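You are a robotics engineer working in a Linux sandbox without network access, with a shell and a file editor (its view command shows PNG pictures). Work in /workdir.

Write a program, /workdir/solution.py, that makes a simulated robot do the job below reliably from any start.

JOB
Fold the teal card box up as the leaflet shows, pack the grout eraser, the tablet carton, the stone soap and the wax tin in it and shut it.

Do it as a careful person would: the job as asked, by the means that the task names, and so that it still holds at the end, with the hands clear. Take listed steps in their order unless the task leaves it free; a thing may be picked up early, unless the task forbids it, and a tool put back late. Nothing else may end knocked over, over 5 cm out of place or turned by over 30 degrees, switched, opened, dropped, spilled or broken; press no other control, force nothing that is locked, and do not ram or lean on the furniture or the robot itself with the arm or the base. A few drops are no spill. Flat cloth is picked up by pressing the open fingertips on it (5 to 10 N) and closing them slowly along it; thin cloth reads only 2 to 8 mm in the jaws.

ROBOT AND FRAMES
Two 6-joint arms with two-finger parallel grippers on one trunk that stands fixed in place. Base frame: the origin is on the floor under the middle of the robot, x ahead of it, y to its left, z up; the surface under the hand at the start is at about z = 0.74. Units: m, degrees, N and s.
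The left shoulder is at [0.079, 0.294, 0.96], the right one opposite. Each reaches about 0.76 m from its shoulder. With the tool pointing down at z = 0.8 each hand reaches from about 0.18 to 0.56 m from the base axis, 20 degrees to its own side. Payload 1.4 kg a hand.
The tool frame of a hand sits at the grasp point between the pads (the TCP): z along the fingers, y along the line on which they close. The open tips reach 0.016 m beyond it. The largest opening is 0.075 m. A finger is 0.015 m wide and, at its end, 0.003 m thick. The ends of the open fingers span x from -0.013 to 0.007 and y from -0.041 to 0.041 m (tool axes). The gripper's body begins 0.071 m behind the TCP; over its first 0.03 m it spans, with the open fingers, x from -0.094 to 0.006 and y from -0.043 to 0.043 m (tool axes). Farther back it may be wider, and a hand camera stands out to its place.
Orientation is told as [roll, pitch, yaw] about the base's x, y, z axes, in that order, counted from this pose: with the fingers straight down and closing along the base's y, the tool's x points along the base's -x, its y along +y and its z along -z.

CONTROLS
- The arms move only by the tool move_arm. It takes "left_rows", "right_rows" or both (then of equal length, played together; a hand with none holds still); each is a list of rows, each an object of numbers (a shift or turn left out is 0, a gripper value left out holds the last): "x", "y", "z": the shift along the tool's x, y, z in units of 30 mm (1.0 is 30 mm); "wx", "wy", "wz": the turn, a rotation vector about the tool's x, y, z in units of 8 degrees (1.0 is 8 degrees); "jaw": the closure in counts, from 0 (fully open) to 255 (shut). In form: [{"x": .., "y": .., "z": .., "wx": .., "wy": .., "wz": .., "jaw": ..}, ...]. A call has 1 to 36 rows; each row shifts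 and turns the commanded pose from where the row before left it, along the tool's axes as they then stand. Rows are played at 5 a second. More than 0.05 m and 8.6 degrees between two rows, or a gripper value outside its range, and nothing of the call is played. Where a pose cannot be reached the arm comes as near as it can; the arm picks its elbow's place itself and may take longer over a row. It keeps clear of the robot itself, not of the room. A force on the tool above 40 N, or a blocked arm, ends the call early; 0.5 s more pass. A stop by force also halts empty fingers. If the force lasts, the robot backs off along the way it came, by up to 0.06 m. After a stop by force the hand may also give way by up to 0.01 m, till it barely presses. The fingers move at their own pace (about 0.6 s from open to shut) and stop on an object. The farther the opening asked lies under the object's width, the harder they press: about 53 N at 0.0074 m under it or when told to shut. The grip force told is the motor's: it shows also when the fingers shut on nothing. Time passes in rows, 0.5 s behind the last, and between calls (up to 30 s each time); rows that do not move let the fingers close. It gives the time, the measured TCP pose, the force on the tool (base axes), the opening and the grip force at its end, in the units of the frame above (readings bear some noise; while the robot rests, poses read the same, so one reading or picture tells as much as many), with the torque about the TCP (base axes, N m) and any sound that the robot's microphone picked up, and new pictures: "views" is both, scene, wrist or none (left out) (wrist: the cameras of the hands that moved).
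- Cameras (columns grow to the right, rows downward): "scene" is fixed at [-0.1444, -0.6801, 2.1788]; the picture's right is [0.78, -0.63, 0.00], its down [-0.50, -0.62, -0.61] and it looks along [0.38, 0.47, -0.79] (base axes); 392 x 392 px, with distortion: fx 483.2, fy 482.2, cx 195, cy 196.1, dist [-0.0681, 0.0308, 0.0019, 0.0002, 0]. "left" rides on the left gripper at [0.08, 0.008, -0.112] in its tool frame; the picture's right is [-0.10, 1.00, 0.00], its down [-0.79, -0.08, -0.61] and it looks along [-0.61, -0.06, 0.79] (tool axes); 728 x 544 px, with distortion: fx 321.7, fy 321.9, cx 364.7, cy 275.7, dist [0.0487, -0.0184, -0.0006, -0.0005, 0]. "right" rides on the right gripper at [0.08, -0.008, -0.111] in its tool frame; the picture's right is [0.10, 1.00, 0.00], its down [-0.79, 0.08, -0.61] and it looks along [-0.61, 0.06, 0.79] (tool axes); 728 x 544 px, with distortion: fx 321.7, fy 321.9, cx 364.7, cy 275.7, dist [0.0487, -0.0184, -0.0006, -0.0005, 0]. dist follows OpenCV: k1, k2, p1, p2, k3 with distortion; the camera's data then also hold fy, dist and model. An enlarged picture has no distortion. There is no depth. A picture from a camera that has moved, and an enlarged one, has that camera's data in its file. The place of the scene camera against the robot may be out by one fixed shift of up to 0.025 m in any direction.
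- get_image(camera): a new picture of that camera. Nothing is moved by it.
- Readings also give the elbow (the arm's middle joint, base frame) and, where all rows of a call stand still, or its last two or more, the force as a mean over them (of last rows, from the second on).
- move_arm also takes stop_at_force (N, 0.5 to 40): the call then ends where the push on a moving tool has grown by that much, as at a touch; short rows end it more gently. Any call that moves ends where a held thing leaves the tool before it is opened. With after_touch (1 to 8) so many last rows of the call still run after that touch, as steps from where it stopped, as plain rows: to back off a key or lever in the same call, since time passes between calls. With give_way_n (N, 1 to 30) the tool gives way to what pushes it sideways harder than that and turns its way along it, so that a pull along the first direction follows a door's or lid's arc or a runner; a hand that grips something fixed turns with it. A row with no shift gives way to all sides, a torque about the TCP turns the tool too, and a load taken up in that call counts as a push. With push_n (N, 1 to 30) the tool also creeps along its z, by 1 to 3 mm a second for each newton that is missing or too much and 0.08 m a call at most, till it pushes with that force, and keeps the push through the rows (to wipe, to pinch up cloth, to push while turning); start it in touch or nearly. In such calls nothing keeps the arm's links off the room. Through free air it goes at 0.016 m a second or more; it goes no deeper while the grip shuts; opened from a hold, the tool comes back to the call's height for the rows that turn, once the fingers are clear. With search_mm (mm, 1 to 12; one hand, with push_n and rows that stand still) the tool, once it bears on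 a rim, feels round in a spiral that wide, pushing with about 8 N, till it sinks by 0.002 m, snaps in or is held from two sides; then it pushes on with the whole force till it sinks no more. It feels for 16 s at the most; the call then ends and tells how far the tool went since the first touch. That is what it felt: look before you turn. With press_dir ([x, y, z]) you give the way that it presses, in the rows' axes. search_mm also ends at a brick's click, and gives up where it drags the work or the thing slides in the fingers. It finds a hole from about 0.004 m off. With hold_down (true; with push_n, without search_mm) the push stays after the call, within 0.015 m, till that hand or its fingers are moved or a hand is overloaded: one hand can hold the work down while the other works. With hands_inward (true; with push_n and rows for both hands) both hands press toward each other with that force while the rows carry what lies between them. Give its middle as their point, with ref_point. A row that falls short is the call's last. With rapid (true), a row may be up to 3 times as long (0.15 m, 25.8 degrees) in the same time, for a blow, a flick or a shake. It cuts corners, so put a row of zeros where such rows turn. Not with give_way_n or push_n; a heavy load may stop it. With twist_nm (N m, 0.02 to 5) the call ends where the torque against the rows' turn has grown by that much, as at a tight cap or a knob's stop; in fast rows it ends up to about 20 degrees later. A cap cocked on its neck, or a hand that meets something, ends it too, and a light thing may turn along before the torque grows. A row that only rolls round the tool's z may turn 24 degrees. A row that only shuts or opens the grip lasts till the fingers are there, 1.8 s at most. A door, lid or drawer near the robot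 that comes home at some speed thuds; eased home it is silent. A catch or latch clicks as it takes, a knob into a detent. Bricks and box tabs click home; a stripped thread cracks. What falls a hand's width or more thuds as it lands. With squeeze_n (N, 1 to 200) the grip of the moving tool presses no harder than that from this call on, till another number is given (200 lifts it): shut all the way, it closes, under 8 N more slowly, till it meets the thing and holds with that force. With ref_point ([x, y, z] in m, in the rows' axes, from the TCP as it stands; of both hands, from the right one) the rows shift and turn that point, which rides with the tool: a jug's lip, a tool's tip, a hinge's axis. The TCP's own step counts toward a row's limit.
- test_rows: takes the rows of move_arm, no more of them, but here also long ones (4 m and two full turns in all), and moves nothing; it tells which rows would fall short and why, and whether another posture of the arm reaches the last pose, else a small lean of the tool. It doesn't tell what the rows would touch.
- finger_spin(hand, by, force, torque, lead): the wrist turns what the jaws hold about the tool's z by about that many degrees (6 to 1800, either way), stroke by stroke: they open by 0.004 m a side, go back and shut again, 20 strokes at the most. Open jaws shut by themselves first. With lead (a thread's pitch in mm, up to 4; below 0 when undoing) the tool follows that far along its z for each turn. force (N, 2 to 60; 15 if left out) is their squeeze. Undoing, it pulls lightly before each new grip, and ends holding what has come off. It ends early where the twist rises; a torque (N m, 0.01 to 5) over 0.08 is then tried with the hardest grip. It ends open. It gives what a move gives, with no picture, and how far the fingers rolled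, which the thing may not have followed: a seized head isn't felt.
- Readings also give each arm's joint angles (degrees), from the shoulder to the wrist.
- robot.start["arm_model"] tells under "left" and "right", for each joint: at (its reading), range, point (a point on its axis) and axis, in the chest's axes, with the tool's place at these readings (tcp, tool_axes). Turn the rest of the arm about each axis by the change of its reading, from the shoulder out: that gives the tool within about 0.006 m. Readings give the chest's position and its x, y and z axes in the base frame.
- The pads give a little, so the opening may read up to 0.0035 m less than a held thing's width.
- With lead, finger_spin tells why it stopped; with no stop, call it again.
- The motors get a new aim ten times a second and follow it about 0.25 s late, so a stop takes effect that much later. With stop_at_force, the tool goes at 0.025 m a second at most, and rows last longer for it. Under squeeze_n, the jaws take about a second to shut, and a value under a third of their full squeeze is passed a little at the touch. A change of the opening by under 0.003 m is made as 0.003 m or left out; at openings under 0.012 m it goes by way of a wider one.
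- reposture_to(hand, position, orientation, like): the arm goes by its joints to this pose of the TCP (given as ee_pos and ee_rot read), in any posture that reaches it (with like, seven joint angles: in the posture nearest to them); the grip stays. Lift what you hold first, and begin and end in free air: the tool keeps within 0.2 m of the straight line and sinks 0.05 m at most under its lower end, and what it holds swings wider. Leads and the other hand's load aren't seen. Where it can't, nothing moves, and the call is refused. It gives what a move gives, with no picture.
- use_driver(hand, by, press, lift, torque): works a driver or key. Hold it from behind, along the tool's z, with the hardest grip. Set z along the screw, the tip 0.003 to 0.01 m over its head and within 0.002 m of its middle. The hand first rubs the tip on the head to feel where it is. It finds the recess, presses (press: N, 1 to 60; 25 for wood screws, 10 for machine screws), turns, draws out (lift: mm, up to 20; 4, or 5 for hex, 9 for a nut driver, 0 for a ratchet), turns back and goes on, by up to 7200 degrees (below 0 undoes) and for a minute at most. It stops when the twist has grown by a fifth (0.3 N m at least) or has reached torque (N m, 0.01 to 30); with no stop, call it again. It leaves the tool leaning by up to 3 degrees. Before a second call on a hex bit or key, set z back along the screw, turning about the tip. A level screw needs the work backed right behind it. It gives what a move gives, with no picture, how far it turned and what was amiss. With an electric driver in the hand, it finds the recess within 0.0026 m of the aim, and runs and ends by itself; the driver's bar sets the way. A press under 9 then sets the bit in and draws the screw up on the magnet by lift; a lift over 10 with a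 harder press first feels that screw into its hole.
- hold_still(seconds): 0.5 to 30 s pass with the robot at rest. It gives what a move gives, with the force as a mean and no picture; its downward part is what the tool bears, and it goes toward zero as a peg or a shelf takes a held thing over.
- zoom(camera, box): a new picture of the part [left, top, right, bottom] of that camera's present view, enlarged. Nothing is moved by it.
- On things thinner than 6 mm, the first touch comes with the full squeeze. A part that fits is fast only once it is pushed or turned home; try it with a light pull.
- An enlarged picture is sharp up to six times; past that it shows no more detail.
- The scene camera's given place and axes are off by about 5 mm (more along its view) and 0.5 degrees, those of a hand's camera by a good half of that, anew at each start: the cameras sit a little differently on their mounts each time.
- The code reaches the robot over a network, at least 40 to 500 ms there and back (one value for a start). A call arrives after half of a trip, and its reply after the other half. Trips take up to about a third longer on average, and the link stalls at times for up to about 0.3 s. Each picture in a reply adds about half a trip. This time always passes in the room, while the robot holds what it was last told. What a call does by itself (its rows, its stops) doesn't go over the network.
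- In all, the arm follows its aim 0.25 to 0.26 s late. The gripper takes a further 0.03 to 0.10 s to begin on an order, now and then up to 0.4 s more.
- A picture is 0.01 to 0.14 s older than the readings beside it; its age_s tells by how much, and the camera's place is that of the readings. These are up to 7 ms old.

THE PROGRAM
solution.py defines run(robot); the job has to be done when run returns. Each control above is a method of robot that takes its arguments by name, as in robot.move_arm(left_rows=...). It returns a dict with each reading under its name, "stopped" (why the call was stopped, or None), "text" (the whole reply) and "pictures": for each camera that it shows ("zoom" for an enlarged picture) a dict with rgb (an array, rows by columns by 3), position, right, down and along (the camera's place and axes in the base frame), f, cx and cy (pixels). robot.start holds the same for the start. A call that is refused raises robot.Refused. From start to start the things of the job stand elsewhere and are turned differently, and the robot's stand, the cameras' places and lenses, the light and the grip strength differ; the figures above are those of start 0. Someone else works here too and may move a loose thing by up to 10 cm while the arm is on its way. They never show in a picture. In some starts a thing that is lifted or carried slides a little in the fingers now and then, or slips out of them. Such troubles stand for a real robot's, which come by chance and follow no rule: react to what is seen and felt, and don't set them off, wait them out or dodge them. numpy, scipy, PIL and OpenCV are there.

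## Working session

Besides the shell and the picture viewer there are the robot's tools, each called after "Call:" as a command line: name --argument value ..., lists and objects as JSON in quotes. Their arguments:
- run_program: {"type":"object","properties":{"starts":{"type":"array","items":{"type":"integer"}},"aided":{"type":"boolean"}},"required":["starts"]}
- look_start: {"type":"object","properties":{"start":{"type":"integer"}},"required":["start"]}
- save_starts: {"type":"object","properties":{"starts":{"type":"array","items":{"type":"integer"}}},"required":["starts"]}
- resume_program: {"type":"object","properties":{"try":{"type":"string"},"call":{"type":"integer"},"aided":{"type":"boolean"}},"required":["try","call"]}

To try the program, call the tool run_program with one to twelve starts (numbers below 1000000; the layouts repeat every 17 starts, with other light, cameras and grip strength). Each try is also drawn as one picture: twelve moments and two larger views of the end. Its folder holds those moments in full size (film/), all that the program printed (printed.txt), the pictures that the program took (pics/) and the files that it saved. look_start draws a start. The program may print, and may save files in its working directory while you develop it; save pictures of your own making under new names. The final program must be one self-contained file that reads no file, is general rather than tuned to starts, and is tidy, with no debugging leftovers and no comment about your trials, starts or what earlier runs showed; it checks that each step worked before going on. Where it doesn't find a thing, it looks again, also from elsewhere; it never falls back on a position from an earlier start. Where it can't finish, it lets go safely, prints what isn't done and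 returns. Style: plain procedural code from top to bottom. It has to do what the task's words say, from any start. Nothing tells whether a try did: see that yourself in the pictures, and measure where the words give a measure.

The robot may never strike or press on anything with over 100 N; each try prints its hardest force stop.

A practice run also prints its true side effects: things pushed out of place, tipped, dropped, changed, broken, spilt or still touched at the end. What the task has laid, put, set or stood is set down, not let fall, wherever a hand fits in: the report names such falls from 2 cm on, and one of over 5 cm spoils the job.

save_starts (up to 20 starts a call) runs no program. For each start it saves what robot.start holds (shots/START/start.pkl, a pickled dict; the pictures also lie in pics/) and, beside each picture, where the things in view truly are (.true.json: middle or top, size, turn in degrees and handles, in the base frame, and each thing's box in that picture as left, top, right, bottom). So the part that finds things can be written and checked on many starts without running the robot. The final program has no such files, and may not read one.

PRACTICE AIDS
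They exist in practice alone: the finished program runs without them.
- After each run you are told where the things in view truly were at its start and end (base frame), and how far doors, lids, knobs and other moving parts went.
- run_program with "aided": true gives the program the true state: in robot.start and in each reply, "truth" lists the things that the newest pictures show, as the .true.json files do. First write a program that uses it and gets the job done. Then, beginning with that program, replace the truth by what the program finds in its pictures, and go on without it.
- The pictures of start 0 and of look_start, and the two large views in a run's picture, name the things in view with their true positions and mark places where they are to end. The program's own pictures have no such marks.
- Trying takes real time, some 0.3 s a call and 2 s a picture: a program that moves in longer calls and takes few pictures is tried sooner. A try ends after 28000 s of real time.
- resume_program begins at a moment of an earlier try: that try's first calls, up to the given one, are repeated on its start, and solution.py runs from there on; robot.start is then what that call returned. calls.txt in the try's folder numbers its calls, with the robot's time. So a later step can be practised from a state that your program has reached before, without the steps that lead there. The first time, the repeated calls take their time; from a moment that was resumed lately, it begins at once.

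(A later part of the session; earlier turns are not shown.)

```bash
cd /workdir; grep -E "SURVEY|PRINT|CKPT|GOODS|OFFSET|TEXT|FAILED|VISION" runs/047_start41/log.txt | sed -E 's/be.:-[12][0-9]\?? ?//g; s/ z[01] t0//; s/top:8[0-9] ?//; s/inner:9[0-9] ?//' | cut -c1-175 | head -90
```

```text
  GOODS carton[-2. -3.]-0 soap[-2. -3.]-1 eraser[-3. -2.]-0 tin[ 2. -5.]0 | eraser[  54. -270.    4.]47t0 carton[ 175. -247.    4.]47t0 soap[ 123. -197.    4.]47t0 tin[ 106. -
CKPT clear_the_way 37 t 50.1 real 136
  SURVEY [450. 262.] -8 box -2,-2,3  | err -0.8,-1.0,0.4  sh 0.64 t 63.6 n 44
  SURVEY [349. 292.] -43 box 1,-24,5  | err 0.7,-1.3,-0.3  sh 0.67 t 78.4 n 50
  SURVEY [407. 229.] -42 box -5,-4,1  | err 0.3,-0.5,-0.4  sh 0.78 t 89.7 n 56
  SURVEY [353. 350.] -75 box -37,-3,7  | err -0.4,-0.1,-0.1  sh 0.78 t 105.1 n 62
  SURVEY [349. 357.] -76 box -8,-2,-1 side+:26 | err -0.4,0.2,-0.4  sh 0.60 t 130.1 n 74
  SURVEY [355. 352.] -75 box 6,5,1 fe+:-13 | err 0.9,-0.1,-0.3 fe++13 be++13 sh 0.64 t 167.9 n 82
  SURVEY [354. 352.] -74 box 1,-1,1 fe+:-12? | err 0.5,-0.2,0.5 fe++12 be++13 sh 0.58 t 192.7 n 95
  SURVEY [355. 343.] -73 box 9,-2,2 side-:28 fe+:-12? | err 0.3,2.1,0.4 fe++12 be++13 sh 0.56 t 217.6 n 108
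  SURVEY [362. 315.] -85 box -1,2,1 side-:28 fe+:-12 | err 1.2,0.5,0.4 fe++12 be++13 sh 0.62 t 232.1 n 116
  SURVEY [366. 323.] -86 box -6,5,-1 fe-:-13 fe+:-12 | err -0.1,1.0,0.1 fe++12 be++13 fe-+13 be-+13 sh 0.56 t 271.3 n 124
CKPT raise_sides 124 t 271.3 real 668
  SURVEY [373. 254.] -20 box -4,5,0 fe-:-13 fe+:-12 | err -1.2,-0.4,-0.1  sh 0.74 t 287.6 n 132
   TEXT left hand out of reach, approached as far as the arm can: row 3 (row 3: the arm would meet the robot's body; short by 0.003 m and 0.0 degrees)
PRINT Trouble with folding the front ears: out of reach.
   TEXT left hand out of reach, approached as far as the arm can: row 1 (row 1: the arm would meet the robot's body; short by 0.016 m and 1.0 degrees)
   TEXT left hand out of reach, approached as far as the arm can: row 1 (row 1: the arm would meet the robot's body; short by 0.016 m and 1.0 degrees)
   TEXT right hand out of reach, approached as far as the arm can: row 8 (row 8: joint 4 at its end (1 is at the shoulder); short by 0.037 m and 4.0 degrees)
VISIONFAIL out of reach
  SURVEY [369. 244.] -20 box -2,-11,-0 fe-:-13 | err -0.5,-0.1,0.4  sh 0.57 t 357.7 n 160
   TEXT left hand out of reach, approached as far as the arm can: row 3 (row 3: the arm would meet the robot's body; short by 0.013 m and 0.0 degrees)
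PRINT Trouble with folding the front ears: out of reach.
   TEXT left hand out of reach, approached as far as the arm can: row 1 (row 1: the arm would meet the robot's body; short by 0.013 m and 1.0 degrees)
   TEXT left hand out of reach, approached as far as the arm can: row 1 (row 1: the arm would meet the robot's body; short by 0.019 m and 1.0 degrees)
   TEXT left hand out of reach, approached as far as the arm can: row 1 (row 1: the arm would meet the robot's body; short by 0.02 m and 1.0 degrees)
   TEXT right hand out of reach, approached as far as the arm can: row 8 (row 8: joint 4 at its end (1 is at the shoulder); short by 0.022 m and 2.0 degrees)
VISIONFAIL out of reach
  SURVEY [365. 236.] -21 box -1,-9,-1 fe-:-13 | err -1.4,-0.7,-0.5  sh 0.66 t 392.1 n 184
   TEXT left hand out of reach, approached as far as the arm can: row 3 (row 3: the arm would meet the robot's body; short by 0.013 m and 0.0 degrees)
PRINT Trouble with folding the front ears: out of reach.
   TEXT left hand out of reach, approached as far as the arm can: row 1 (row 1: the arm would meet the robot's body; short by 0.014 m and 1.0 degrees)
   TEXT left hand out of reach, approached as far as the arm can: row 1 (row 1: the arm would meet the robot's body; short by 0.02 m and 1.0 degrees)
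   TEXT left hand out of reach, approached as far as the arm can: row 1 (row 1: the arm would meet the robot's body; short by 0.021 m and 1.0 degrees)
   TEXT right hand out of reach, approached as far as the arm can: row 1 (row 1: the arm would meet the robot's body; short by 0.01 m and 0.0 degrees)
   TEXT right hand out of reach, approached as far as the arm can: row 1 (row 1: the arm would meet the robot's body; short by 0.022 m and 1.0 degrees)
   TEXT right hand out of reach, approached as far as the arm can: row 10 (row 10: joint 4 at its end (1 is at the shoulder); short by 0.056 m and 5.0 degrees)
VISIONFAIL out of reach
  SURVEY [361. 225.] -21 box -1,-12,-1 fe-:-13 | err -1.2,-1.2,-0.2  sh 0.68 t 426.7 n 208
  SURVEY [378. 245.] -20 box 4,-2,0 fe-:-13 | err -0.7,-0.1,0.4  sh 0.26,0.62 t 447.0 n 222
  SURVEY [378. 245.] -20 box -1,-0,0 | err -1.6,-0.2,0.6  sh 0.65 t 503.0 n 236
  SURVEY [386. 248.] -20 box 5,5,1 front:40 lid:4? | err -0.8,0.1,-0.4 top+6 sh 0.65 t 533.8 n 252
  SURVEY [358. 130.] -1 box 6,-0,0 front:40 side-:85 | err 0.1,-0.5,0.1  sh 0.75 t 550.6 n 260
   TEXT heard: click, click
PRINT Trouble with locking the front wall: the right hand can't reach.
  SURVEY [359. 133.] 0 box 1,2,1 | err -0.3,-1.2,0.3 top-85 fe--11 sh 0.64 t 591.0 n 282
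CKPT close_front 282 t 591.0 real 1485
  SURVEY [359. 133.] -1 box -0,-1,-1 | err -0.1,-0.8,-0.0  sh 0.56 t 677.3 n 300
  SURVEY [368. 130.] -2 box 9,-4,-1 back:22 lid:27? | err 0.5,-1.1,-0.2  sh 0.58 t 712.0 n 317
  SURVEY [381. 136.] -2 box 13,5,-0 back:25? lid:27? | err -0.0,-0.4,0.1  sh 0.61 t 746.5 n 334
  SURVEY [390. 139.] -2 box 9,3,0 back:27 lid:28? | err -1.9,1.0,0.3  sh 0.54 t 780.8 n 351
CKPT close_back 351 t 780.8 real 2005
  SURVEY [306. 297.] -90 box 2,6,0 back:26 lid:27 | err 0.9,3.0,0.0 back+5 lid-8 sh 0.46 t 800.0 n 359
  SURVEY [303. 292.] -90 box 6,0,0 back:22 ? wing-:91 lid:26 | err 0.8,1.0,-0.0 lid-5 sh 0.17,0.60 t 854.6 n 373
  SURVEY [299. 289.] -89 box 4,-3,1 back:23 ? be-:82 wing-:91 lid:26 wing+:93 | err 1.1,1.3,0.4  sh 0.59 t 906.0 n 381
  SURVEY [357. 125.] -1 box 5,-5,0 back:23 be-:82? wing-:91? lid:26 wing+:93 | err 0.0,-0.3,0.2  sh 0.67 t 922.2 n 389
  SURVEY [363. 120.] 0 box 6,-5,1 back:22 be-:82 wing-:91 lid:21 flap:60 wing+:93 | err -1.0,-0.4,0.5  sh 0.53 t 943.5 n 397
CKPT shape_lid 397 t 943.5 real 2379
  OFFSET tablet carton (array([ 5. , -0.1]), -1) true [ 3.6  1.  -0.5] 0 tilt 0
   TEXT right hand out of reach, approached as far as the arm can: row 4 (row 4: the arm can't take that pose from this posture; short by 0.035 m and 4.0 degrees)
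PRINT Trouble with packing the tablet carton: out of reach.
  GOODS carton[-0.  1.]-0 | carton[-19. -18.   2.]5t0 t 969.0 n 414
  SURVEY [371. 129.] 0 box 7,9,0 back:22 be-:82 wing-:91? lid:21? flap:60? wing+:93? | err 0.4,1.0,0.1  sh 0.58 t 976.3 n 419
  OFFSET stone soap None true [2.9 1.1 0. ] 1 tilt 0
PRINT Trouble with packing the stone soap: the stone soap has been moved.
  GOODS soap[-0.  0.]-1 | soap[ 115. -155.    4.]36t0 t 990.5 n 429
  SURVEY [371. 129.] 0 box 0,1,0 back:22? be-:82? wing-:91 lid:21? flap:60 wing+:93? | err -0.1,-0.7,-0.1  sh 0.58 t 998.0 n 434
  OFFSET stone soap (array([-3.2, -0.2]), 5) true [ 0.2 -0.6  0. ] 1 tilt 0
  OFFSET stone soap None true [ 4.5 -0.1 -3. ] -4 tilt 7
  GOODS soap[ 2. -0.]1 | soap[40. 32.  3.]-4t0 t 1026.2 n 454
  SURVEY [371. 129.] 0 box -0,-1,-0 back:22 be-:82 wing-:91? lid:21? flap:60? wing+:93 | err -0.8,-0.7,-0.3  sh 0.62 t 1033.7 n 459
  OFFSET grout eraser (array([ 13.3, -25.4]), -1) true [ 20.  -25.3  -0.5] 0 tilt 0
PRINT Trouble with packing the grout eraser: the grout eraser has been moved.
  GOODS eraser[-3. -2.]1 | eraser[  62. -224.    4.]36t0 t 1047.0 n 469
  SURVEY [371. 129.] 0 box -1,-1,-0 back:22? be-:82? wing-:91 lid:21 flap:60 wing+:93? | err -0.3,0.8,0.0  sh 0.59 t 1053.8 n 474
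  OFFSET grout eraser (array([-4.8,  2. ]), 1) true [ 3.4  0.3 -0.5] -1 tilt 0
  OFFSET grout eraser None true [  0.6   0.  -13.2] -1 tilt 3
  GOODS eraser[19. -1.]-0 | eraser[-43.  19.   2.]0t0 t 1080.9 n 493
  SURVEY [371. 129.] 0 box -0,1,0 back:22 be-:82 wing-:91 lid:21 flap:60? wing+:93? | err 0.1,-0.4,-0.2  sh 0.60 t 1088.7 n 498
  OFFSET wax tin (array([7. , 9.8]), 0) true [ 7.3 18.2 -0.5] 0 tilt 0
  OFFSET wax tin (array([2.1, 1.6]), 0) true [-9.1  0.3  0.2] 0 tilt 1
  GOODS tin[-4. -9.]0 | tin[ 36. -22.   2.]53t0 t 1121.0 n 520
  SURVEY [371. 128.] 0 box 0,-1,-0 back:22 be-:82 wing-:91 lid:21 flap:60 wing+:93 | err -0.7,0.5,0.2  sh 0.55 t 1125.2 n 524
  GOODS carton[-3. -1.]7 soap[-2. -4.]-6 eraser[-1.  1.]-0 tin[-3. -4.]0 | eraser[-43.  18.   2.]0t0 carton[-20. -25.   2.]3t0 soap[41. 31.  3.]-4t0 tin[ 36. -22.   2.]53t0 t 
CKPT pack_goods 526 t 1128.6 real 2764
VISIONFAIL
  SURVEY [371. 118.] -1 box -1,-9,-1 back:74 wing-:90 lid:60 flap:33 wing+:92 | err 1.0,1.8,-0.4 back+18 lid-26 flap+34 be+-33 wing+-5 be--34 wing--48 sh 0.34,0.23,0.37 t 1198
  SURVEY [370. 117.] -1 box -1,-1,-0 back:6 wing-:90? lid:10? flap:35? wing+:92? | err -0.5,-0.5,-0.3  sh 0.60 t 1235.0 n 574
  SURVEY [374. 119.] 0 box 3,2,1 back:5 wing-:90 lid:9 flap:60 wing+:92 | err -0.6,-0.1,-0.4  sh 0.60 t 1254.9 n 582
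  GOODS carton[-3. -3.]6 soap[-3. -7.]-12 eraser[-2. -0.]-0 tin[-5. -7.]0 | eraser[-43.  20.   2.]-1t0 carton[-21. -24.   2.]3t0 soap[40. 32.  3.]-3t0 tin[ 35. -21.   2.]52t0 
```

```bash
cd /workdir; grep -nE "." runs/047_start41/log.txt | sed -n '/n 132$/,/n 160$/p' | sed -E 's/be.:-[12][0-9]\?? ?//g; s/ z[01] t0//' | cut -c1-190; echo; awk '/CKPT pack_goods/{f=1} f' runs/047_start41/log.txt | sed -E 's/ z[01] t0//; s/top:8[0-9] ?//; s/inner:9[0-9] ?//; s/ r\[[^]]*\]//' | grep -vE "^[0-9]+ (bend|pack|take|shift|let_go)" | cut -c1-200 | head -70
```

```text
42:  SURVEY [373. 254.] -20 box -4,5,0 fe-:-13 fe+:-12 | err -1.2,-0.4,-0.1  sh 0.74 t 287.6 n 132
43:135 hold_down r [0 -148 3] e[2 -3 -4] r[0 -1 -1] F[1 4 8] w0 g46 | box -1,-1,-0 fe-:-13 fe+:-12 | 
44:137 turn_ear l [70 -29 28] e[-2 -1 -3] r[0 0 -1] F[2 -1 4] w2 g60 | box -1,-1,-0 fe-:-13 fe+:153 | 
45:139 turn_ear l [50 -64 81] e[0 1 2] r[0 0 0] F[-1 0 -1] w24 g0 | box -1,-1,-0 fe-:-13 | 
46:   TEXT left hand out of reach, approached as far as the arm can: row 3 (row 3: the arm would meet the robot's body; short by 0.003 m and 0.0 degrees)
47:141 turn_ear l [-73 -37 28] e[-22 -56 14] r[3 0 -166] F[0 0 1] w34 g0 | box -1,-1,-0 fe-:-13 | 
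48:PRINT Trouble with folding the front ears: out of reach.
49:   TEXT left hand out of reach, approached as far as the arm can: row 1 (row 1: the arm would meet the robot's body; short by 0.016 m and 1.0 degrees)
50:142 back_off l [-95 -93 12] e[0 0 30] r[0 0 0] F[0 0 2] w34 g0 | box -1,-1,-0 fe-:-13 | 
51:   TEXT left hand out of reach, approached as far as the arm can: row 1 (row 1: the arm would meet the robot's body; short by 0.016 m and 1.0 degrees)
52:143 back_off l [-95 -93 12] e[0 0 30] r[0 0 0] F[-1 1 1] w54 g0 | box -1,-1,-0 fe-:-13 | 
53:144 back_off l [-95 -93 24] e[0 1 -2] r[0 0 0] F[0 1 1] w54 g0 | box -1,-1,-0 fe-:-13 | 
54:145 back_off l [-96 -93 59] e[-3 1 -2] r[1 0 0] F[0 1 -2] w54 g0 | box -1,-1,-0 fe-:-13 | 
55:146 back_off l [-96 -93 119] e[-1 2 1] r[1 0 0] F[-1 -2 -1] w54 g0 | box -1,-1,-0 fe-:-13 | 
56:147 back_off r [1 -151 -2] e[0 0 0] r[0 0 0] F[0 2 8] w0 g46 | box -1,-1,-0 fe-:-13 | 
57:148 back_off r [1 -151 10] e[-1 -5 -12] r[-2 1 0] F[1 4 4] w0 g46 | box -1,-6,-0 fe-:-13 | 
58:149 back_off r [1 -179 32] e[-9 -21 -34] r[-8 1 0] F[1 4 1] w0 g46 | box -2,-11,-0 fe-:-13 | 
59:150 back_off r [1 -179 92] e[-11 -27 -56] r[-14 3 -1] F[1 0 -1] w0 g46 | box -2,-11,-0 fe-:-13 | 
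60:   TEXT right hand out of reach, approached as far as the arm can: row 8 (row 8: joint 4 at its end (1 is at the shoulder); short by 0.037 m and 4.0 degrees)
61:VISIONFAIL out of reach
62:152 back_off l [-96 -91 120] e[0 0 0] r[0 0 0] F[1 -1 -2] w54 g0 | box -2,-11,-0 fe-:-13 | 
63:153 back_off l [-96 -91 132] e[3 0 5] r[0 -1 0] F[1 0 -1] w54 g0 | box -2,-11,-0 fe-:-13 | 
64:154 back_off l [-97 -92 167] e[1 2 4] r[0 -1 0] F[0 -1 -1] w54 g0 | box -2,-11,-0 fe-:-13 | 
65:155 back_off l [-97 -92 227] e[1 2 4] r[0 -1 0] F[0 -1 -1] w54 g0 | box -2,-11,-0 fe-:-13 | 
66:  SURVEY [369. 244.] -20 box -2,-11,-0 fe-:-13 | err -0.5,-0.1,0.4  sh 0.57 t 357.7 n 160

CKPT pack_goods 526 t 1128.6 real 2764
529 lower_lid r [0 -70 38] e[-3 0 -1] F[-2 -2 2] w0 g44 | box -1,1,0 back:22? be-:82 wing-:91? lid:21? flap:60? wing+:93? | 
531 lower_lid l [0 13 78] e[-1 -1 3] F[0 0 3] w42 g0 | box 0,-0,0 back:83 wing-:91 lid:68 flap:59 wing+:93? | 
532 tuck_flap r [0 -60 79] e[-8 -3 -9] F[-2 -1 1] w0 g44 | box 0,-0,0 back:83 wing-:91 lid:68 flap:59 wing+:93? | 
533 tuck_flap l [0 13 78] e[-1 -3 3] F[-1 1 3] w42 g0 | box 0,-0,0 back:85 wing-:91 lid:66 flap:59 wing+:93? | 
534 insist r [0 -49 74] e[-8 -5 -8] F[-2 -5 1] w0 g44 | box 0,-0,0 back:85 wing-:91 lid:66 flap:70 wing+:93? | 
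535 insist r [0 -49 74] e[-8 -2 -10] F[0 -4 0] w0 g44 | box 0,-0,0 back:85 wing-:91 lid:66 flap:75 wing+:93? | 
536 both [ 0.  6. 62.] e[-2. -1. 11.] [  0. -53.  46.] e[-9. -2.  0.] | box -1,-0,0 back:85 wing-:91 lid:73 flap:75 wing+:93? | 
537 both [ 0.  5. 54.] e[ -3. -13.  17.] [  0. -75.  54.] e[-8. -0. -7.] | box -2,-17,-1 back:84 wing-:91 lid:74 flap:73 wing+:93? | 
538 tuck_flap r [0 -110 100] e[-8 -5 -4] F[2 1 -1] w0 g44 | box -1,-9,-1 back:87 wing-:91 lid:88 flap:37 wing+:92 | 
540 press_lid l [0 5 48] e[-2 -11 2] F[-2 0 12] w42 g0 | box -1,-9,-1 back:87 wing-:91 lid:90 flap:19 wing+:92 | 
542 lift_off l [0 26 120] e[1 1 1] F[0 0 -1] w42 g0 | box -1,-9,-1 back:74 wing-:90 lid:60 flap:33 wing+:92 | 
VISIONFAIL
  SURVEY [371. 118.] -1 box -1,-9,-1 back:74 wing-:90 lid:60 flap:33 wing+:92 | err 1.0,1.8,-0.4 back+18 lid-26 flap+34 be+-33 wing+-5 be--34 wing--48 sh 0.34,0.23,0.37 t 1198.5 n 560
563 hold_down r [0 -54 42] e[-9 -2 1] F[-1 0 13] w0 g44 | box -0,0,-0 back:49 wing-:90? lid:54 flap:34? wing+:92? | 
565 open_lid l [0 194 4] e[-3 4 -2] F[2 0 5] w0 g42 | box -0,0,-0 wing-:90 flap:35 wing+:92 | 
567 open_lid l [0 124 164] e[1 5 3] F[-1 1 -1] w0 g42 | box -0,0,-0 back:6 wing-:90? lid:10 flap:35? wing+:92? | 
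569 lift_off r [0 -54 90] e[-8 -2 -2] F[0 0 -1] w0 g44 | box -1,-1,-0 back:6 wing-:90? lid:10? flap:35? wing+:92? | 
  SURVEY [370. 117.] -1 box -1,-1,-0 back:6 wing-:90? lid:10? flap:35? wing+:92? | err -0.5,-0.5,-0.3  sh 0.60 t 1235.0 n 574
  SURVEY [374. 119.] 0 box 3,2,1 back:5 wing-:90 lid:9 flap:60 wing+:92 | err -0.6,-0.1,-0.4  sh 0.60 t 1254.9 n 582
  GOODS carton[-3. -3.]6 soap[-3. -7.]-12 eraser[-2. -0.]-0 tin[-5. -7.]0 | eraser[-43.  20.   2.]-1t0 carton[-21. -24.   2.]3t0 soap[40. 32.  3.]-3t0 tin[ 35. -21.   2.]52t0 t 1258.0 n 584
587 lower_lid r [0 -70 38] e[-5 -1 0] F[-2 -1 0] w0 g44 | box -1,-0,-0 back:5 wing-:90? lid:9? flap:60 wing+:92? | 
589 lower_lid l [0 13 78] e[-1 -2 3] F[0 1 2] w42 g1 | box 0,-2,-0 back:83 wing-:90 lid:68 flap:60 wing+:92 | 
590 tuck_flap r [0 -60 79] e[-7 -1 -8] F[-1 -1 0] w0 g45 | box 0,-2,-0 back:83 wing-:90 lid:68 flap:60 wing+:92 | 
591 tuck_flap l [0 13 78] e[-1 -1 2] F[-2 2 2] w42 g0 | box 0,-2,-0 back:83 wing-:90 lid:68 flap:60 wing+:92 | 
592 insist r [0 -49 74] e[-8 -5 -8] F[-2 -5 -1] w0 g44 | box 0,-2,-0 back:83 wing-:90 lid:68 flap:73 wing+:92 | 
593 insist r [0 -49 74] e[-8 -3 -10] F[-1 -5 -1] w0 g44 | box 0,-2,-0 back:83 wing-:90 lid:68 flap:78 wing+:92 | 
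594 insist r [0 -49 74] e[-8 -2 -10] F[-1 -4 -1] w0 g44 | box 0,-2,-0 back:83 wing-:90 lid:68 flap:80 wing+:92 | 
595 both [ 0.  6. 62.] e[-1. -3. 10.] [  0. -52.  48.] e[-8.  0. -4.] | box -1,-2,-0 back:88 wing-:90 lid:70 flap:92 wing+:92 | 
596 both [ 0.  5. 54.] e[ -2. -15.  16.] [  0. -75.  54.] e[ -7.  -0. -10.] | box -2,-22,-0 back:84 wing-:90 lid:74 flap:86 wing+:92 | 
597 tuck_flap r [0 -110 100] e[-7 -7 -5] F[1 2 0] w0 g44 | box -1,-14,-0 back:87 wing-:90 lid:87 flap:42 wing+:92 | 
599 press_lid l [0 5 48] e[-1 -9 2] F[-2 1 12] w42 g0 | box -1,-14,-0 back:87 wing-:90 lid:90 flap:42? wing+:92 | 
601 lift_off l [0 26 120] e[0 1 0] F[0 0 -1] w42 g0 | box -1,-14,-0 back:72 wing-:90 lid:59 flap:35 wing+:92 | 
VISIONFAIL
  SURVEY [373. 105.] 0 box -1,-14,-0 back:72 wing-:90 lid:59 flap:35 wing+:92 | err -1.2,-1.5,-0.4 back+10 lid-13 flap+21 wing--9 sh 0.30,0.38 t 1314.8 n 611
614 hold_down r [0 -54 42] e[-8 -3 2] F[-2 -2 15] w0 g44 | box 1,1,1 back:48 wing-:90? lid:54 flap:36? wing+:92? | 
616 open_lid l [0 194 4] e[-3 4 -2] F[0 -1 6] w0 g42 | box 1,1,1 wing-:90 flap:36 wing+:92 | 
618 open_lid l [0 124 164] e[0 3 1] F[0 0 -1] w0 g43 | box 1,1,1 wing-:90 lid:10 flap:36? wing+:92? | 
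620 lift_off r [0 -54 90] e[-7 -4 0] F[1 0 -1] w0 g44 | box 0,1,0 back:6 wing-:90? lid:10? flap:36? wing+:92? | 
  SURVEY [373. 106.] 0 box 0,1,0 back:6 wing-:90? lid:10? flap:36? wing+:92? | err -0.5,0.4,-0.2  sh 0.60 t 1350.6 n 625
  SURVEY [376. 108.] 1 box 2,2,1 back:5 wing-:90 lid:9 flap:60 wing+:92 | err -0.8,-0.1,-0.3  sh 0.67 t 1370.1 n 633
  OFFSET stone soap (array([ 5.9, -2.8]), 13) true [ 4.8 -2.9 -1. ] 13 tilt 0
  OFFSET stone soap None true [ 1.7 -1.8 -3.5] 0 tilt 9
  GOODS soap[2. 0.]1 | soap[38. 22.  3.]2t0 t 1398.3 n 653
  SURVEY [377. 109.] 2 box 0,1,1 back:6 wing-:90? lid:10 flap:60? wing+:92 | err -0.4,0.1,0.5  sh 0.64 t 1406.2 n 658
  GOODS carton[-2. -2.]2 soap[-2. -1.]1 eraser[-0. -0.]-1 tin[-3. -5.]0 | eraser[-44.  20.   2.]-1t0 carton[-23. -26.   2.]1t0 soap[38. 22.  3.]2t0 tin[ 35. -32.   2.]47t0 t 1409.1 n 660
663 lower_lid r [0 -70 38] e[-4 0 0] F[0 0 0] w0 g45 | box -0,0,1 back:6 wing-:90? lid:10? flap:60 wing+:92? | 
665 lower_lid l [0 13 78] e[-2 -1 3] F[-2 1 1] w42 g0 | box -0,0,-0 back:83 wing-:90 lid:68 flap:60 wing+:92 | 
666 tuck_flap r [0 -60 79] e[-8 -3 -7] F[-2 -1 2] w0 g44 | box -0,0,-0 back:83 wing-:90 lid:68 flap:60 wing+:92 | 
667 tuck_flap l [0 13 78] e[-2 -2 2] F[-3 1 0] w42 g0 | box -0,0,-0 back:84 wing-:90 lid:68 flap:60 wing+:92 | 
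668 insist r [0 -49 74] e[-8 -5 -8] F[-1 -3 0] w0 g45 | box -0,0,-0 back:84 wing-:90 lid:68 flap:74 wing+:92 | 
669 insist r [0 -49 74] e[-8 -3 -8] F[-2 -4 0] w0 g44 | box -0,0,-0 back:84 wing-:90 lid:68 flap:77 wing+:92 | 
670 insist r [0 -49 74] e[-8 -2 -9] F[-1 -4 -1] w0 g45 | box -0,0,-0 back:84 wing-:90 lid:68 flap:80 wing+:92 | 
671 both [ 0.  6. 62.] e[-2. -1. 10.] [  0. -52.  48.] e[-9. -1. -2.] | box -1,0,-0 back:85 wing-:90 lid:74 flap:85 wing+:92 | 
672 both [ 0.  5. 54.] e[ -3. -13.  16.] [  0. -75.  54.] e[-7.  1. -9.] | box -2,-18,-0 back:85 wing-:90 lid:74 flap:83 wing+:92 | 
673 tuck_flap r [0 -110 100] e[-7 -5 -5] F[2 1 -1] w0 g45 | box -2,-8,-0 back:87 wing-:90 lid:88 flap:38 wing+:92 | 
675 press_lid l [0 5 48] e[-2 -9 1] F[-2 2 10] w42 g0 | box -2,-8,-0 back:87 wing-:90 lid:90 flap:16 wing+:92 | 
677 lift_off l [0 26 120] e[0 2 0] F[-1 1 -1] w42 g0 | box -2,-8,-0 back:74 wing-:89 lid:60 flap:29 wing+:92 | 
  SURVEY [376. 101.] 2 box -2,-8,-0 back:74 wing-:89 lid:60 flap:29 wing+:92 | err 0.7,1.1,0.7 be+-29 wing+-8 wing--10 sh 0.35,0.15,0.54 t 1481.3 n 695
698 hold_down r [0 -54 42] e[-6 -2 1] F[-2 0 14] w0 g44 | box 1,1,1 back:49 wing-:89? lid:54 flap:30? wing+:92? | 
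700 open_lid l [0 194 4] e[-3 3 -2] F[-2 -1 5] w0 g46 | box 1,1,1 wing-:89 flap:30 wing+:92 | 
702 open_lid l [0 124 164] e[0 2 3] F[1 0 0] w0 g46 | box 1,1,1 wing-:89? lid:10 flap:30? wing+:92? | 
704 lift_off r [0 -54 90] e[-8 -4 0] F[-1 0 -2] w0 g45 | box 1,1,-0 back:6 wing-:89? lid:10? flap:30? wing+:92? | 
  SURVEY [376. 101.] 1 box 1,1,-0 back:6 wing-:89? lid:10? flap:30? wing+:92? | err 0.4,1.7,-0.2 flap-7 sh 0.59 t 1517.6 n 709
  SURVEY [380. 102.] 2 box 4,3,1 back:5 wing-:89 lid:9 flap:61 wing+:91 | err -0.7,-0.6,-0.1  sh 0.66 t 1538.0 n 717
  GOODS carton[-4. -2.]1 soap[-3. -2.]2 eraser[-2.  0.]0 tin[-4. -7.]0 | eraser[-43.  19.   2.]0t0 carton[-22. -27.   2.]2t0 soap[38. 22.  3.]3t0 tin[ 36. -32.   2.]48t0 t 1541.2 n 719
  OFFSET wax tin (array([13. ,  8.9]), 0) true [ 3.9  7.2 -1.5] 0 tilt 0
PRINT Trouble with packing the wax tin: the wax tin isn't in the fingers.
730 back_off r [44 -32 78] e[-13 -15 -34] F[3 3 -2] w9 g34 | box -4,15,-2 z20 t6 back:8? wing-:89? lid:10? flap:61? wing+:91? | 
```

```bash
cd /workdir; grep -l reposture dev/*.py runs/*/calls.txt runs/*/log.txt 2>/dev/null | head; ls runs/047_start47 runs/040_start0 | head -40; awk '/CKPT pack_goods/{f=1} f' runs/047_start47/log.txt | sed -E 's/ z[01] t0//; s/top:8[0-9] ?//; s/inner:9[0-9] ?//; s/ r\[[^]]*\]//' | cut -c1-170; grep -h "TEXT" runs/047_start*/log.txt | sed -E 's/[0-9.]+/N/g' | cut -c1-200 | sort | uniq -c | sort -rn | head -20
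```

```text
runs/040_start0:
calls.txt
ck_cal.pkl
ck_close_back.pkl
ck_close_front.pkl
ck_n104.pkl
ck_n110.pkl
ck_n128.pkl
ck_n134.pkl
ck_n150.pkl
ck_n166.pkl
ck_n172.pkl
ck_n186.pkl
ck_n200.pkl
ck_n214.pkl
ck_n220.pkl
ck_n226.pkl
ck_n232.pkl
ck_n238.pkl
ck_n244.pkl
ck_n254.pkl
ck_n281.pkl
ck_n306.pkl
ck_n345.pkl
ck_n366.pkl
ck_n41.pkl
ck_n47.pkl
ck_n56.pkl
ck_n62.pkl
ck_n68.pkl
ck_n84.pkl
ck_n90.pkl
ck_pack_all.pkl
ck_raise_sides.pkl
ck_shape_lid.pkl
ck_shut.pkl
film
film.png
log.txt
pics
CKPT pack_goods 430 t 1156.8 real 2913
433 lower_lid r [0 -70 38] e[1 4 6] F[-2 -2 2] w0 g46 | box -1,1,1 back:31? wing-:92? lid:4? flap:61 wing+:93? | 
435 lower_lid l [0 13 78] e[-1 0 0] F[1 1 2] w42 g0 | box -1,1,1 back:91 wing-:92? lid:62 flap:60 wing+:93? | 
436 tuck_flap r [0 -60 79] e[2 2 -2] F[-2 -2 2] w0 g46 | box -1,1,1 back:90 wing-:92? lid:62 flap:84 wing+:93? | 
437 tuck_flap l [0 13 78] e[0 -1 -1] F[0 2 0] w42 g0 | box -1,1,1 back:90 wing-:92? lid:62 flap:85 wing+:93? | 
438 insist r [0 -49 74] e[3 4 3] F[-3 -5 2] w0 g46 | box -1,1,1 back:90 wing-:92? lid:62 flap:108 wing+:93? | 
439 both [ 0.  6. 62.] e[-1. -2. -1.] [  0. -53.  45.] e[-3.  4.  2.] | box -1,1,1 back:91 wing-:92? lid:77 flap:110 wing+:93? | 
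440 both [ 0.  5. 54.] e[-1. -1. -2.] [  0. -75.  54.] e[-3. -0. -3.] | box -2,-2,1 back:87 wing-:92? lid:88 flap:90 wing+:93? | 
441 tuck_flap r [0 -110 100] e[-2 -1 -2] F[2 1 -1] w0 g46 | box -2,-2,1 back:87 wing-:92 lid:88 flap:90 wing+:92 | 
443 press_lid l [0 5 48] e[-1 -3 -4] F[-2 1 9] w42 g0 | box -2,-2,1 back:87 wing-:92 lid:96 flap:84 wing+:92 | 
445 lift_off l [0 26 120] e[2 0 1] F[-1 1 -2] w42 g0 | box -2,-2,1 back:87 wing-:92 lid:96 flap:84 wing+:92 | 
  SURVEY [369. 119.] 0 box -2,-2,1 back:87 wing-:92 lid:96 flap:84 wing+:92 | err -1.5,0.9,0.6 be++13 be-+10 sh 0.45 t 1208.5 n 449
CKPT close_lid 449 t 1208.5 real 3080
CKPT put_tray_back 449 t 1208.5 real 3080
END box -2,1,1 back:87 wing-:92 lid:96 flap:84? wing+:92 
     11    TEXT left hand out of reach, approached as far as the arm can: row N (row N: the arm would meet the robot's body; short by N m and N degrees)
      9    TEXT heard: click, click
      6    TEXT stopped in row N (right hand): the held thing left the tool; the commanded pose is now the measured one
      4    TEXT the right upper arm leant on something, up to N N
      3    TEXT right hand out of reach, approached as far as the arm can: row N (row N: joint N at its end (N is at the shoulder); short by N m and N degrees)
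      2    TEXT stopped in row N (left hand): the force on the tool passed its limit at N N (the readings are from after the stop); the commanded pose is now the measured one
      2    TEXT right hand out of reach, approached as far as the arm can: row N (row N: the arm would meet the robot's body; short by N m and N degrees)
      1    TEXT the right upper arm leant on something, up to N N / heard: click, click
      1    TEXT right hand out of reach, approached as far as the arm can: row N (row N: the arm can't take that pose from this posture; short by N m and N degrees)
```

```bash
cd /workdir; grep -E "PRINT|VISIONFAIL|leant|force on the tool" runs/047_start{34,35,37,39,40,42,44,46,47,50}/log.txt | cut -c10-260; for s in 34 35 37 39 40 41 42 44 45 46 47 50; do echo $s $(grep -E "CKPT" runs/047_start$s/log.txt | awk '{printf "%s:%d ",$2,$5}'); done; head -c 1500 runs/047_start47/calls.txt
```

```text
start37/log.txt:PRINT Trouble with locking the front wall: the right hand can't reach.
start40/log.txt:   TEXT stopped in row 8 (left hand): the force on the tool passed its limit at 40 N (the readings are from after the stop); the commanded pose is now the measured one
start40/log.txt:PRINT Trouble with raising a side: stopped in row 8 (left hand): the force on the tool passed its limit at 40 N (the readings are from after the stop); the commanded pose is now the measured one.
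start46/log.txt:PRINT Trouble with locking the front wall: stopped in row 2 (right hand): the held thing left the tool; the commanded pose is now the measured one.
start46/log.txt:VISIONFAIL the box isn't to be made out
start46/log.txt:VISIONFAIL the box isn't to be made out
start50/log.txt:   TEXT stopped in row 9 (left hand): the force on the tool passed its limit at 40 N (the readings are from after the stop); the commanded pose is now the measured one
start50/log.txt:PRINT Trouble with raising a side: stopped in row 9 (left hand): the force on the tool passed its limit at 40 N (the readings are from after the stop); the commanded pose is now the measured one.
start50/log.txt:PRINT Trouble with locking the front wall: moving the box didn't succeed.
start50/log.txt:PRINT Trouble with locking the front wall: stopped in row 2 (right hand): the held thing left the tool; the commanded pose is now the measured one.
start50/log.txt:   TEXT the right upper arm leant on something, up to 11 N
start50/log.txt:VISIONFAIL the box isn't to be made out
start50/log.txt:VISIONFAIL the box isn't to be made out
34 clear_the_way:57 raise_sides:236 close_front:447
35 clear_the_way:46 raise_sides:196 close_front:375
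37 clear_the_way:66 raise_sides:268 close_front:464
39 clear_the_way:52 raise_sides:332 close_front:518
40 clear_the_way:59 raise_sides:269 close_front:464
41 clear_the_way:50 raise_sides:271 close_front:591 close_back:780 shape_lid:943 pack_goods:1128
42 clear_the_way:61 raise_sides:307 close_front:545
44 clear_the_way:48 raise_sides:188 close_front:371
45 clear_the_way:52 raise_sides:209
46 clear_the_way:57 raise_sides:345
47 clear_the_way:67 raise_sides:459 close_front:665 close_back:797 shape_lid:972 pack_goods:1156 close_lid:1208 put_tray_back:1208
50 clear_the_way:48 raise_sides:266
1 5.4 s move_arm
2 8.1 s move_arm
3 8.6 s get_image
4 11.2 s move_arm
5 11.7 s get_image
6 14.1 s move_arm
7 14.5 s get_image
8 17.0 s move_arm
9 17.4 s get_image
10 20.5 s move_arm
11 20.9 s get_image
12 23.6 s move_arm
13 24.1 s get_image
14 26.7 s move_arm
15 27.2 s get_image
16 30.0 s move_arm
17 33.1 s move_arm
18 33.6 s get_image
19 36.2 s move_arm
20 36.7 s get_image
21 39.3 s move_arm
22 39.8 s get_image
23 42.1 s move_arm
24 42.6 s get_image
25 45.4 s move_arm
26 45.8 s get_image
27 48.4 s move_arm
28 48.9 s get_image
29 51.5 s move_arm
30 52.0 s get_image
31 56.1 s move_arm
32 58.7 s move_arm
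33 59.2 s get_image
34 61.6 s move_arm
35 62.1 s get_image
36 64.8 s move_arm
37 65.3 s get_image
38 67.6 s move_arm
39 68.0 s get_image
40 70.5 s move_arm
41 73.2 s move_arm
42 80.8 s move_arm
43 83.1 s move_arm
44 83.5 s get_image
45 86.8 s move_arm
46 87.3 s get_image
47 91.1 s move_arm
48 98.1 s move_arm
49 100.7 s move_arm
50 101.2 s get_image
51 103.7 s move_arm
52 104.1 s get_image
53 106.9 s move_arm
54 111.5 s move_arm
55 114.1 s move_arm
56 114.6 s get_image
57 117.3 s move_arm
58 117.7 s get_image
59 121.5 s move_arm
60 128.5 s move_arm
61 130.9 s move_arm
62 131.4 s get_image
63 134.2 s move_arm
64 134.7 s get_image
65 136.8 s move_arm
66 137.2 s get_image
67 140.1 s move_arm
68 140.5 s get_image
69 143.0 s move_arm
70 143.5 s get_image
71 147.0 s move_arm
72 151.8 s move_arm
73 154.4 s move_arm
74 154.8 s get_image
75 157.5 s move_arm
76 158.0 s get_image
77 161.1 
```

```bash
cd /workdir; F='s/be.:-[12][0-9]\?? ?//g; s/fe.:-[12][0-9]\?? ?//g; s/ z-?[01] t0//; s/ r\[[^]]*\]//; s/\| err.* sh / /'; for s in 47 50 40; do echo "== $s"; awk '/CKPT raise_sides/{exit} {print}' runs/047_start$s/log.txt | grep -E "SURVEY|pry l|force on" | sed -E "$F" | cut -c1-120; done; echo; awk '/CKPT raise_sides/{f=1} /hold_down l/{exit} f' runs/047_start50/log.txt | grep -E "SURVEY|PRINT" | sed -E "$F" | cut -c1-120
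```

```text
== 47
  SURVEY [468. 355.] 59 box -5,-10,5   0.52 t 86.8 n 46
  SURVEY [412. 277.] 30 box 11,-24,11   0.47 t 103.7 n 52
  SURVEY [472. 323.] 35 box -7,-1,5   0.47 t 117.3 n 58
  SURVEY [378. 297.] 0 box -1,-2,6   0.39,0.55 t 143.0 n 70
  SURVEY [464. 279.] 5 box -9,1,6   0.72 t 157.5 n 76
  SURVEY [329. 318.] -30 box -42,-16,6   0.57 t 173.3 n 82
  SURVEY [442. 237.] -28 box -2,-2,2   0.60 t 188.0 n 88
  SURVEY [364. 299.] -56 box 4,-17,12   0.68 t 205.7 n 94
  SURVEY [405. 237.] -53 box 2,-4,3   0.71 t 219.2 n 100
  SURVEY [368. 348.] -83 box -35,-9,4   0.72 t 236.8 n 106
108 pry l [99 0 7] e[-1 -2 -3] F[1 0 3] w75 g0 | box 1,-1,0  | 
112 pry l [99 0 1] e[4 -2 -1] F[2 1 11] w42 g8 | box -4,0,-1 side+:3 | 
113 pry l [88 0 3] e[-9 -2 -3] F[1 0 22] w40 g12 | box -4,0,-1 side+:42 | 
114 pry l [88 0 48] e[-1 1 0] F[0 1 -2] w75 g0 | box -2,-2,-1 side+:14 | 
  SURVEY [367. 351.] -84 box -2,-2,-1 side+:14  0.59 t 265.2 n 118
120 pry l [99 0 7] e[-1 -2 0] F[-1 0 1] w75 g0 | box 0,-2,0 side+:14 | 
125 pry l [99 0 1] e[1 2 -1] F[1 1 11] w65 g8 | box 3,-2,1 side+:14 | 
126 pry l [65 0 3] e[-5 3 -6] F[0 0 16] w52 g4 | box 2,-2,1 side+:68 | 
127 pry l [65 0 48] e[0 0 1] F[-1 0 -2] w75 g0 | box -12,-4,-1 side+:30 | 
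  SURVEY [364. 363.] -85 box -12,-4,-1 side+:30  0.56 t 294.3 n 131
  SURVEY [371. 360.] -84 box 4,6,1  0.49 t 335.9 n 139
141 pry l [-99 0 7] e[2 0 0] F[0 -1 0] w75 g0 | box 0,-0,1 | 
146 pry l [-99 0 1] e[-3 1 0] F[-1 1 12] w54 g9 | box 3,-1,1 | 
147 pry l [-76 0 3] e[9 1 -9] F[-1 3 15] w26 g0 | box 4,0,1 side-:2 | 
148 pry l [-76 0 48] e[-1 1 2] F[1 -2 -1] w75 g0 | box 5,-1,1 side-:2 | 
  SURVEY [371. 355.] -84 box 5,-1,1 side-:2  0.62 t 365.2 n 152
154 pry l [-99 0 7] e[1 -3 0] F[1 -1 1] w75 g0 | box 0,-1,-0 side-:2 | 
156 pry l [-99 0 1] e[-4 1 0] F[-2 1 12] w47 g9 | box 5,-0,-0 side-:5 | 
157 pry l [-83 0 3] e[4 0 -4] F[1 -1 21] w41 g8 | box 6,0,1 side-:41 | 
158 pry l [-83 0 48] e[2 0 0] F[1 -1 -1] w75 g0 | box 7,0,1 side-:15 | 
  SURVEY [373. 348.] -83 box 7,0,1 side-:15  0.57 t 390.5 n 162
164 pry l [-99 0 7] e[0 -3 1] F[0 0 2] w75 g0 | box 0,-1,1 side-:15 | 
169 pry l [-99 0 1] e[-4 0 0] F[-2 0 10] w41 g14 | box 7,-0,1 side-:18 | 
170 pry l [-89 0 3] e[8 0 -2] F[1 2 22] w40 g7 | box 7,-0,1 side-:54 | 
171 pry l [-89 0 48] e[0 0 1] F[0 0 -2] w75 g0 | box 6,-0,1 side-:23 | 
  SURVEY [374. 342.] -83 box 6,-0,1 side-:23  0.50 t 417.8 n 175
  SURVEY [379. 348.] -84 box -4,6,-0  0.45 t 459.0 n 183
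== 50
  SURVEY [383. 333.] -77 box -40,-7,5   0.74 t 66.4 n 46
48 pry l [99 0 7] e[0 -3 0] F[1 0 1] w74 g0 | box -1,-0,-0  | 
50 pry l [99 0 1] e[4 0 -1] F[2 2 9] w48 g5 | box -3,0,-0 side+:2 | 
   TEXT stopped in row 9 (left hand): the force on the tool passed its limit at 40 N (the readings are from after the st
51 pry l [82 0 3] e[-1 0 0] F[0 -1 2] w41 g0 | box -5,1,-0 side+:14 | 
PRINT Trouble with raising a side: stopped in row 9 (left hand): the force on the tool passed its limit at 40 N (the rea
  SURVEY [383. 340.] -78 box -8,2,-1 side+:14  0.44 t 91.8 n 59
61 pry l [99 0 7] e[-4 -3 -5] F[-1 -1 4] w75 g0 | box -0,-1,-0 side+:14 | 
66 pry l [99 0 1] e[-1 -2 -3] F[1 0 14] w66 g7 | box 3,-2,1 side+:14 | 
67 pry l [64 0 3] e[-4 -1 -8] F[0 2 21] w51 g5 | box 1,-1,1 side+:66 | 
68 pry l [64 0 48] e[-3 2 -4] F[-1 -1 -1] w75 g0 | box -4,-1,-0 side+:31 | 
  SURVEY [382. 344.] -78 box -4,-1,-0 side+:31  0.70 t 115.9 n 72
  SURVEY [384. 348.] -78 box -4,1,0  0.57 t 153.5 n 80
82 pry l [-99 0 7] e[-3 0 -1] F[-1 -1 1] w75 g0 | box 1,-1,-1 | 
86 pry l [-99 0 1] e[-2 1 -1] F[0 2 11] w65 g8 | box -2,-2,-1 | 
87 pry l [-65 0 3] e[8 1 -12] F[2 0 17] w37 g0 | box -2,-2,-1 | 
88 pry l [-65 0 48] e[-2 0 -1] F[1 1 -1] w75 g0 | box -2,-3,-1 | 
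  SURVEY [382. 350.] -78 box -2,-3,-1  0.56 t 176.4 n 92
94 pry l [-99 0 7] e[-3 -3 0] F[0 0 1] w75 g0 | box -1,-1,0 | 
99 pry l [-99 0 1] e[0 0 -1] F[-2 1 12] w67 g7 | box -2,-1,0 | 
100 pry l [-63 0 3] e[6 -1 -11] F[0 0 16] w43 g0 | box -3,-1,0 side-:7 | 
101 pry l [-63 0 48] e[-3 2 -2] F[-1 -2 -1] w75 g0 | box -3,-2,0 side-:7 | 
  SURVEY [381. 352.] -78 box -3,-2,0 side-:7  0.48 t 200.8 n 105
107 pry l [-99 0 7] e[-3 -3 -2] F[0 1 1] w75 g0 | box -1,-1,-0 side-:7 | 
111 pry l [-99 0 1] e[-4 3 -1] F[-1 1 12] w53 g9 | box 1,-0,-0 side-:9 | 
112 pry l [-77 0 3] e[0 2 -6] F[-1 -1 18] w41 g11 | box 4,0,-0 side-:46 | 
113 pry l [-77 0 48] e[-2 2 -1] F[0 -1 0] w75 g0 | box 5,-1,1 side-:19 | 
  SURVEY [382. 346.] -77 box 5,-1,1 side-:19  0.54 t 223.7 n 117
  SURVEY [385. 357.] -78 box -10,5,-0  0.47 t 266.6 n 125
== 40
  SURVEY [394. 313.] -126 box 17,21,-15   0.73 t 78.2 n 46
  SURVEY [399. 368.] -133 box -2,0,-7   0.65 t 90.8 n 52
  SURVEY [352. 244.] -98 box 35,-6,-6   0.68 t 107.2 n 58
60 pry l [99 0 7] e[-1 -3 -4] F[1 -1 1] w75 g0 | box -1,2,-1  | 
65 pry l [99 0 1] e[0 -1 -1] F[1 2 13] w67 g9 | box 2,2,-0  | 
66 pry l [63 0 3] e[-6 -2 -8] F[0 -1 21] w43 g0 | box 2,2,-0 side+:5 | 
67 pry l [63 0 48] e[-2 -1 0] F[-2 -1 -1] w75 g0 | box 1,0,-1 side+:5 | 
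  SURVEY [350. 243.] -98 box 1,0,-1 side+:5  0.59 t 135.0 n 71
73 pry l [99 0 7] e[-2 -5 -3] F[0 0 1] w75 g0 | box -0,3,-1 side+:5 | 
77 pry l [99 0 1] e[2 2 -1] F[1 1 13] w62 g8 | box 2,2,-1 side+:6 | 
   TEXT stopped in row 8 (left hand): the force on the tool passed its limit at 40 N (the readings are from after the st
78 pry l [68 0 3] e[5 0 -1] F[-1 1 0] w49 g0 | box -2,2,-1 side+:25 | 
PRINT Trouble with raising a side: stopped in row 8 (left hand): the force on the tool passed its limit at 40 N (the rea
  SURVEY [351. 249.] -98 box -6,3,-1 side+:25  0.66 t 164.9 n 87
  SURVEY [354. 250.] -98 box -2,7,-0  0.50 t 204.2 n 95
97 pry l [-99 0 7] e[-6 1 -1] F[0 1 1] w75 g0 | box -1,3,-0 | 
102 pry l [-99 0 1] e[1 -4 -1] F[-1 2 11] w66 g8 | box -3,3,-1 | 
103 pry l [-64 0 3] e[2 -5 -8] F[1 0 20] w43 g0 | box -1,3,-1 side-:26 | 
104 pry l [-64 0 48] e[-4 4 1] F[0 -1 -1] w75 g0 | box 0,3,-0 side-:26 | 
  SURVEY [354. 249.] -98 box 0,3,-0 side-:26  0.63 t 230.3 n 108
  SURVEY [362. 266.] -99 box -19,9,-2  0.46 t 269.1 n 116

  SURVEY [451. 251.] -1 box -8,6,-1  0.33,0.57 t 288.5 n 139
  SURVEY [458. 248.] -1 box -1,3,-1  0.53 t 302.9 n 147
  SURVEY [487. 259.] -17 box 28,10,-17 side-:77 fe+:74  0.58 t 390.0 n 165
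  SURVEY [415. 244.] 9 box -4,-1,-1 side-:78 fe+:74  0.43 t 405.4 n 173
  SURVEY [423. 249.] 5 box 8,3,-4 side-:81  0.63 t 489.4 n 191
  SURVEY [413. 244.] -1 box -6,-2,-1 side-:81  0.64 t 502.5 n 199
  SURVEY [408. 249.] 0 box -7,6,1 front:37 side-:82  0.53 t 532.5 n 215
  SURVEY [378. 127.] 9 box 2,-1,0 front:37 side-:83  0.67 t 548.9 n 223
  SURVEY [372. 127.] 8 box -4,-0,-1 front:37 side-:83  0.62 t 563.5 n 231
  SURVEY [374. 123.] 8 box -3,-4,-1 front:37 side-:84  0.71 t 578.2 n 239
  SURVEY [372. 126.] 8 box -4,-1,-1 front:36 side-:84  0.66 t 592.8 n 247
  SURVEY [373. 123.] 8 box -4,-4,-1 front:36 side-:83  0.64 t 607.4 n 255
  SURVEY [370. 124.] 7 box -7,-3,-2 front:36 side-:84  0.64 t 622.1 n 263
  SURVEY [374. 122.] 7 box -3,-5,-2 front:36 side-:84  0.66 t 636.6 n 271
  SURVEY [373. 124.] 7 box -4,-3,-2 front:36 side-:84  0.62 t 651.2 n 279
  SURVEY [371. 126.] 8 box -5,-1,-1 front:36 side-:84  0.63 t 665.8 n 287
  SURVEY [375. 125.] 8 box -1,-3,-1 front:36 side-:84  0.65 t 680.6 n 295
  SURVEY [373. 126.] 8 box -3,-1,-1 front:36 side-:84  0.63 t 695.3 n 303
  SURVEY [373. 124.] 8 box -4,-3,-1 front:36 side-:84  0.60 t 710.0 n 311
  SURVEY [372. 125.] 8 box -4,-2,-1 front:36 side-:84  0.65 t 724.9 n 319
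  SURVEY [373. 124.] 8 box -4,-3,-1 front:36 side-:84  0.71 t 739.9 n 327
PRINT Trouble with locking the front wall: moving the box didn't succeed.
  SURVEY [373. 124.] 8 box -2,1,0 front:36 side-:84  0.66 t 744.4 n 331
  SURVEY [410. 126.] -22 box -5,-4,-1 front:36  0.64 t 761.3 n 339
  SURVEY [413. 127.] -22 box -3,-2,-1 front:36  0.76 t 774.3 n 347
```

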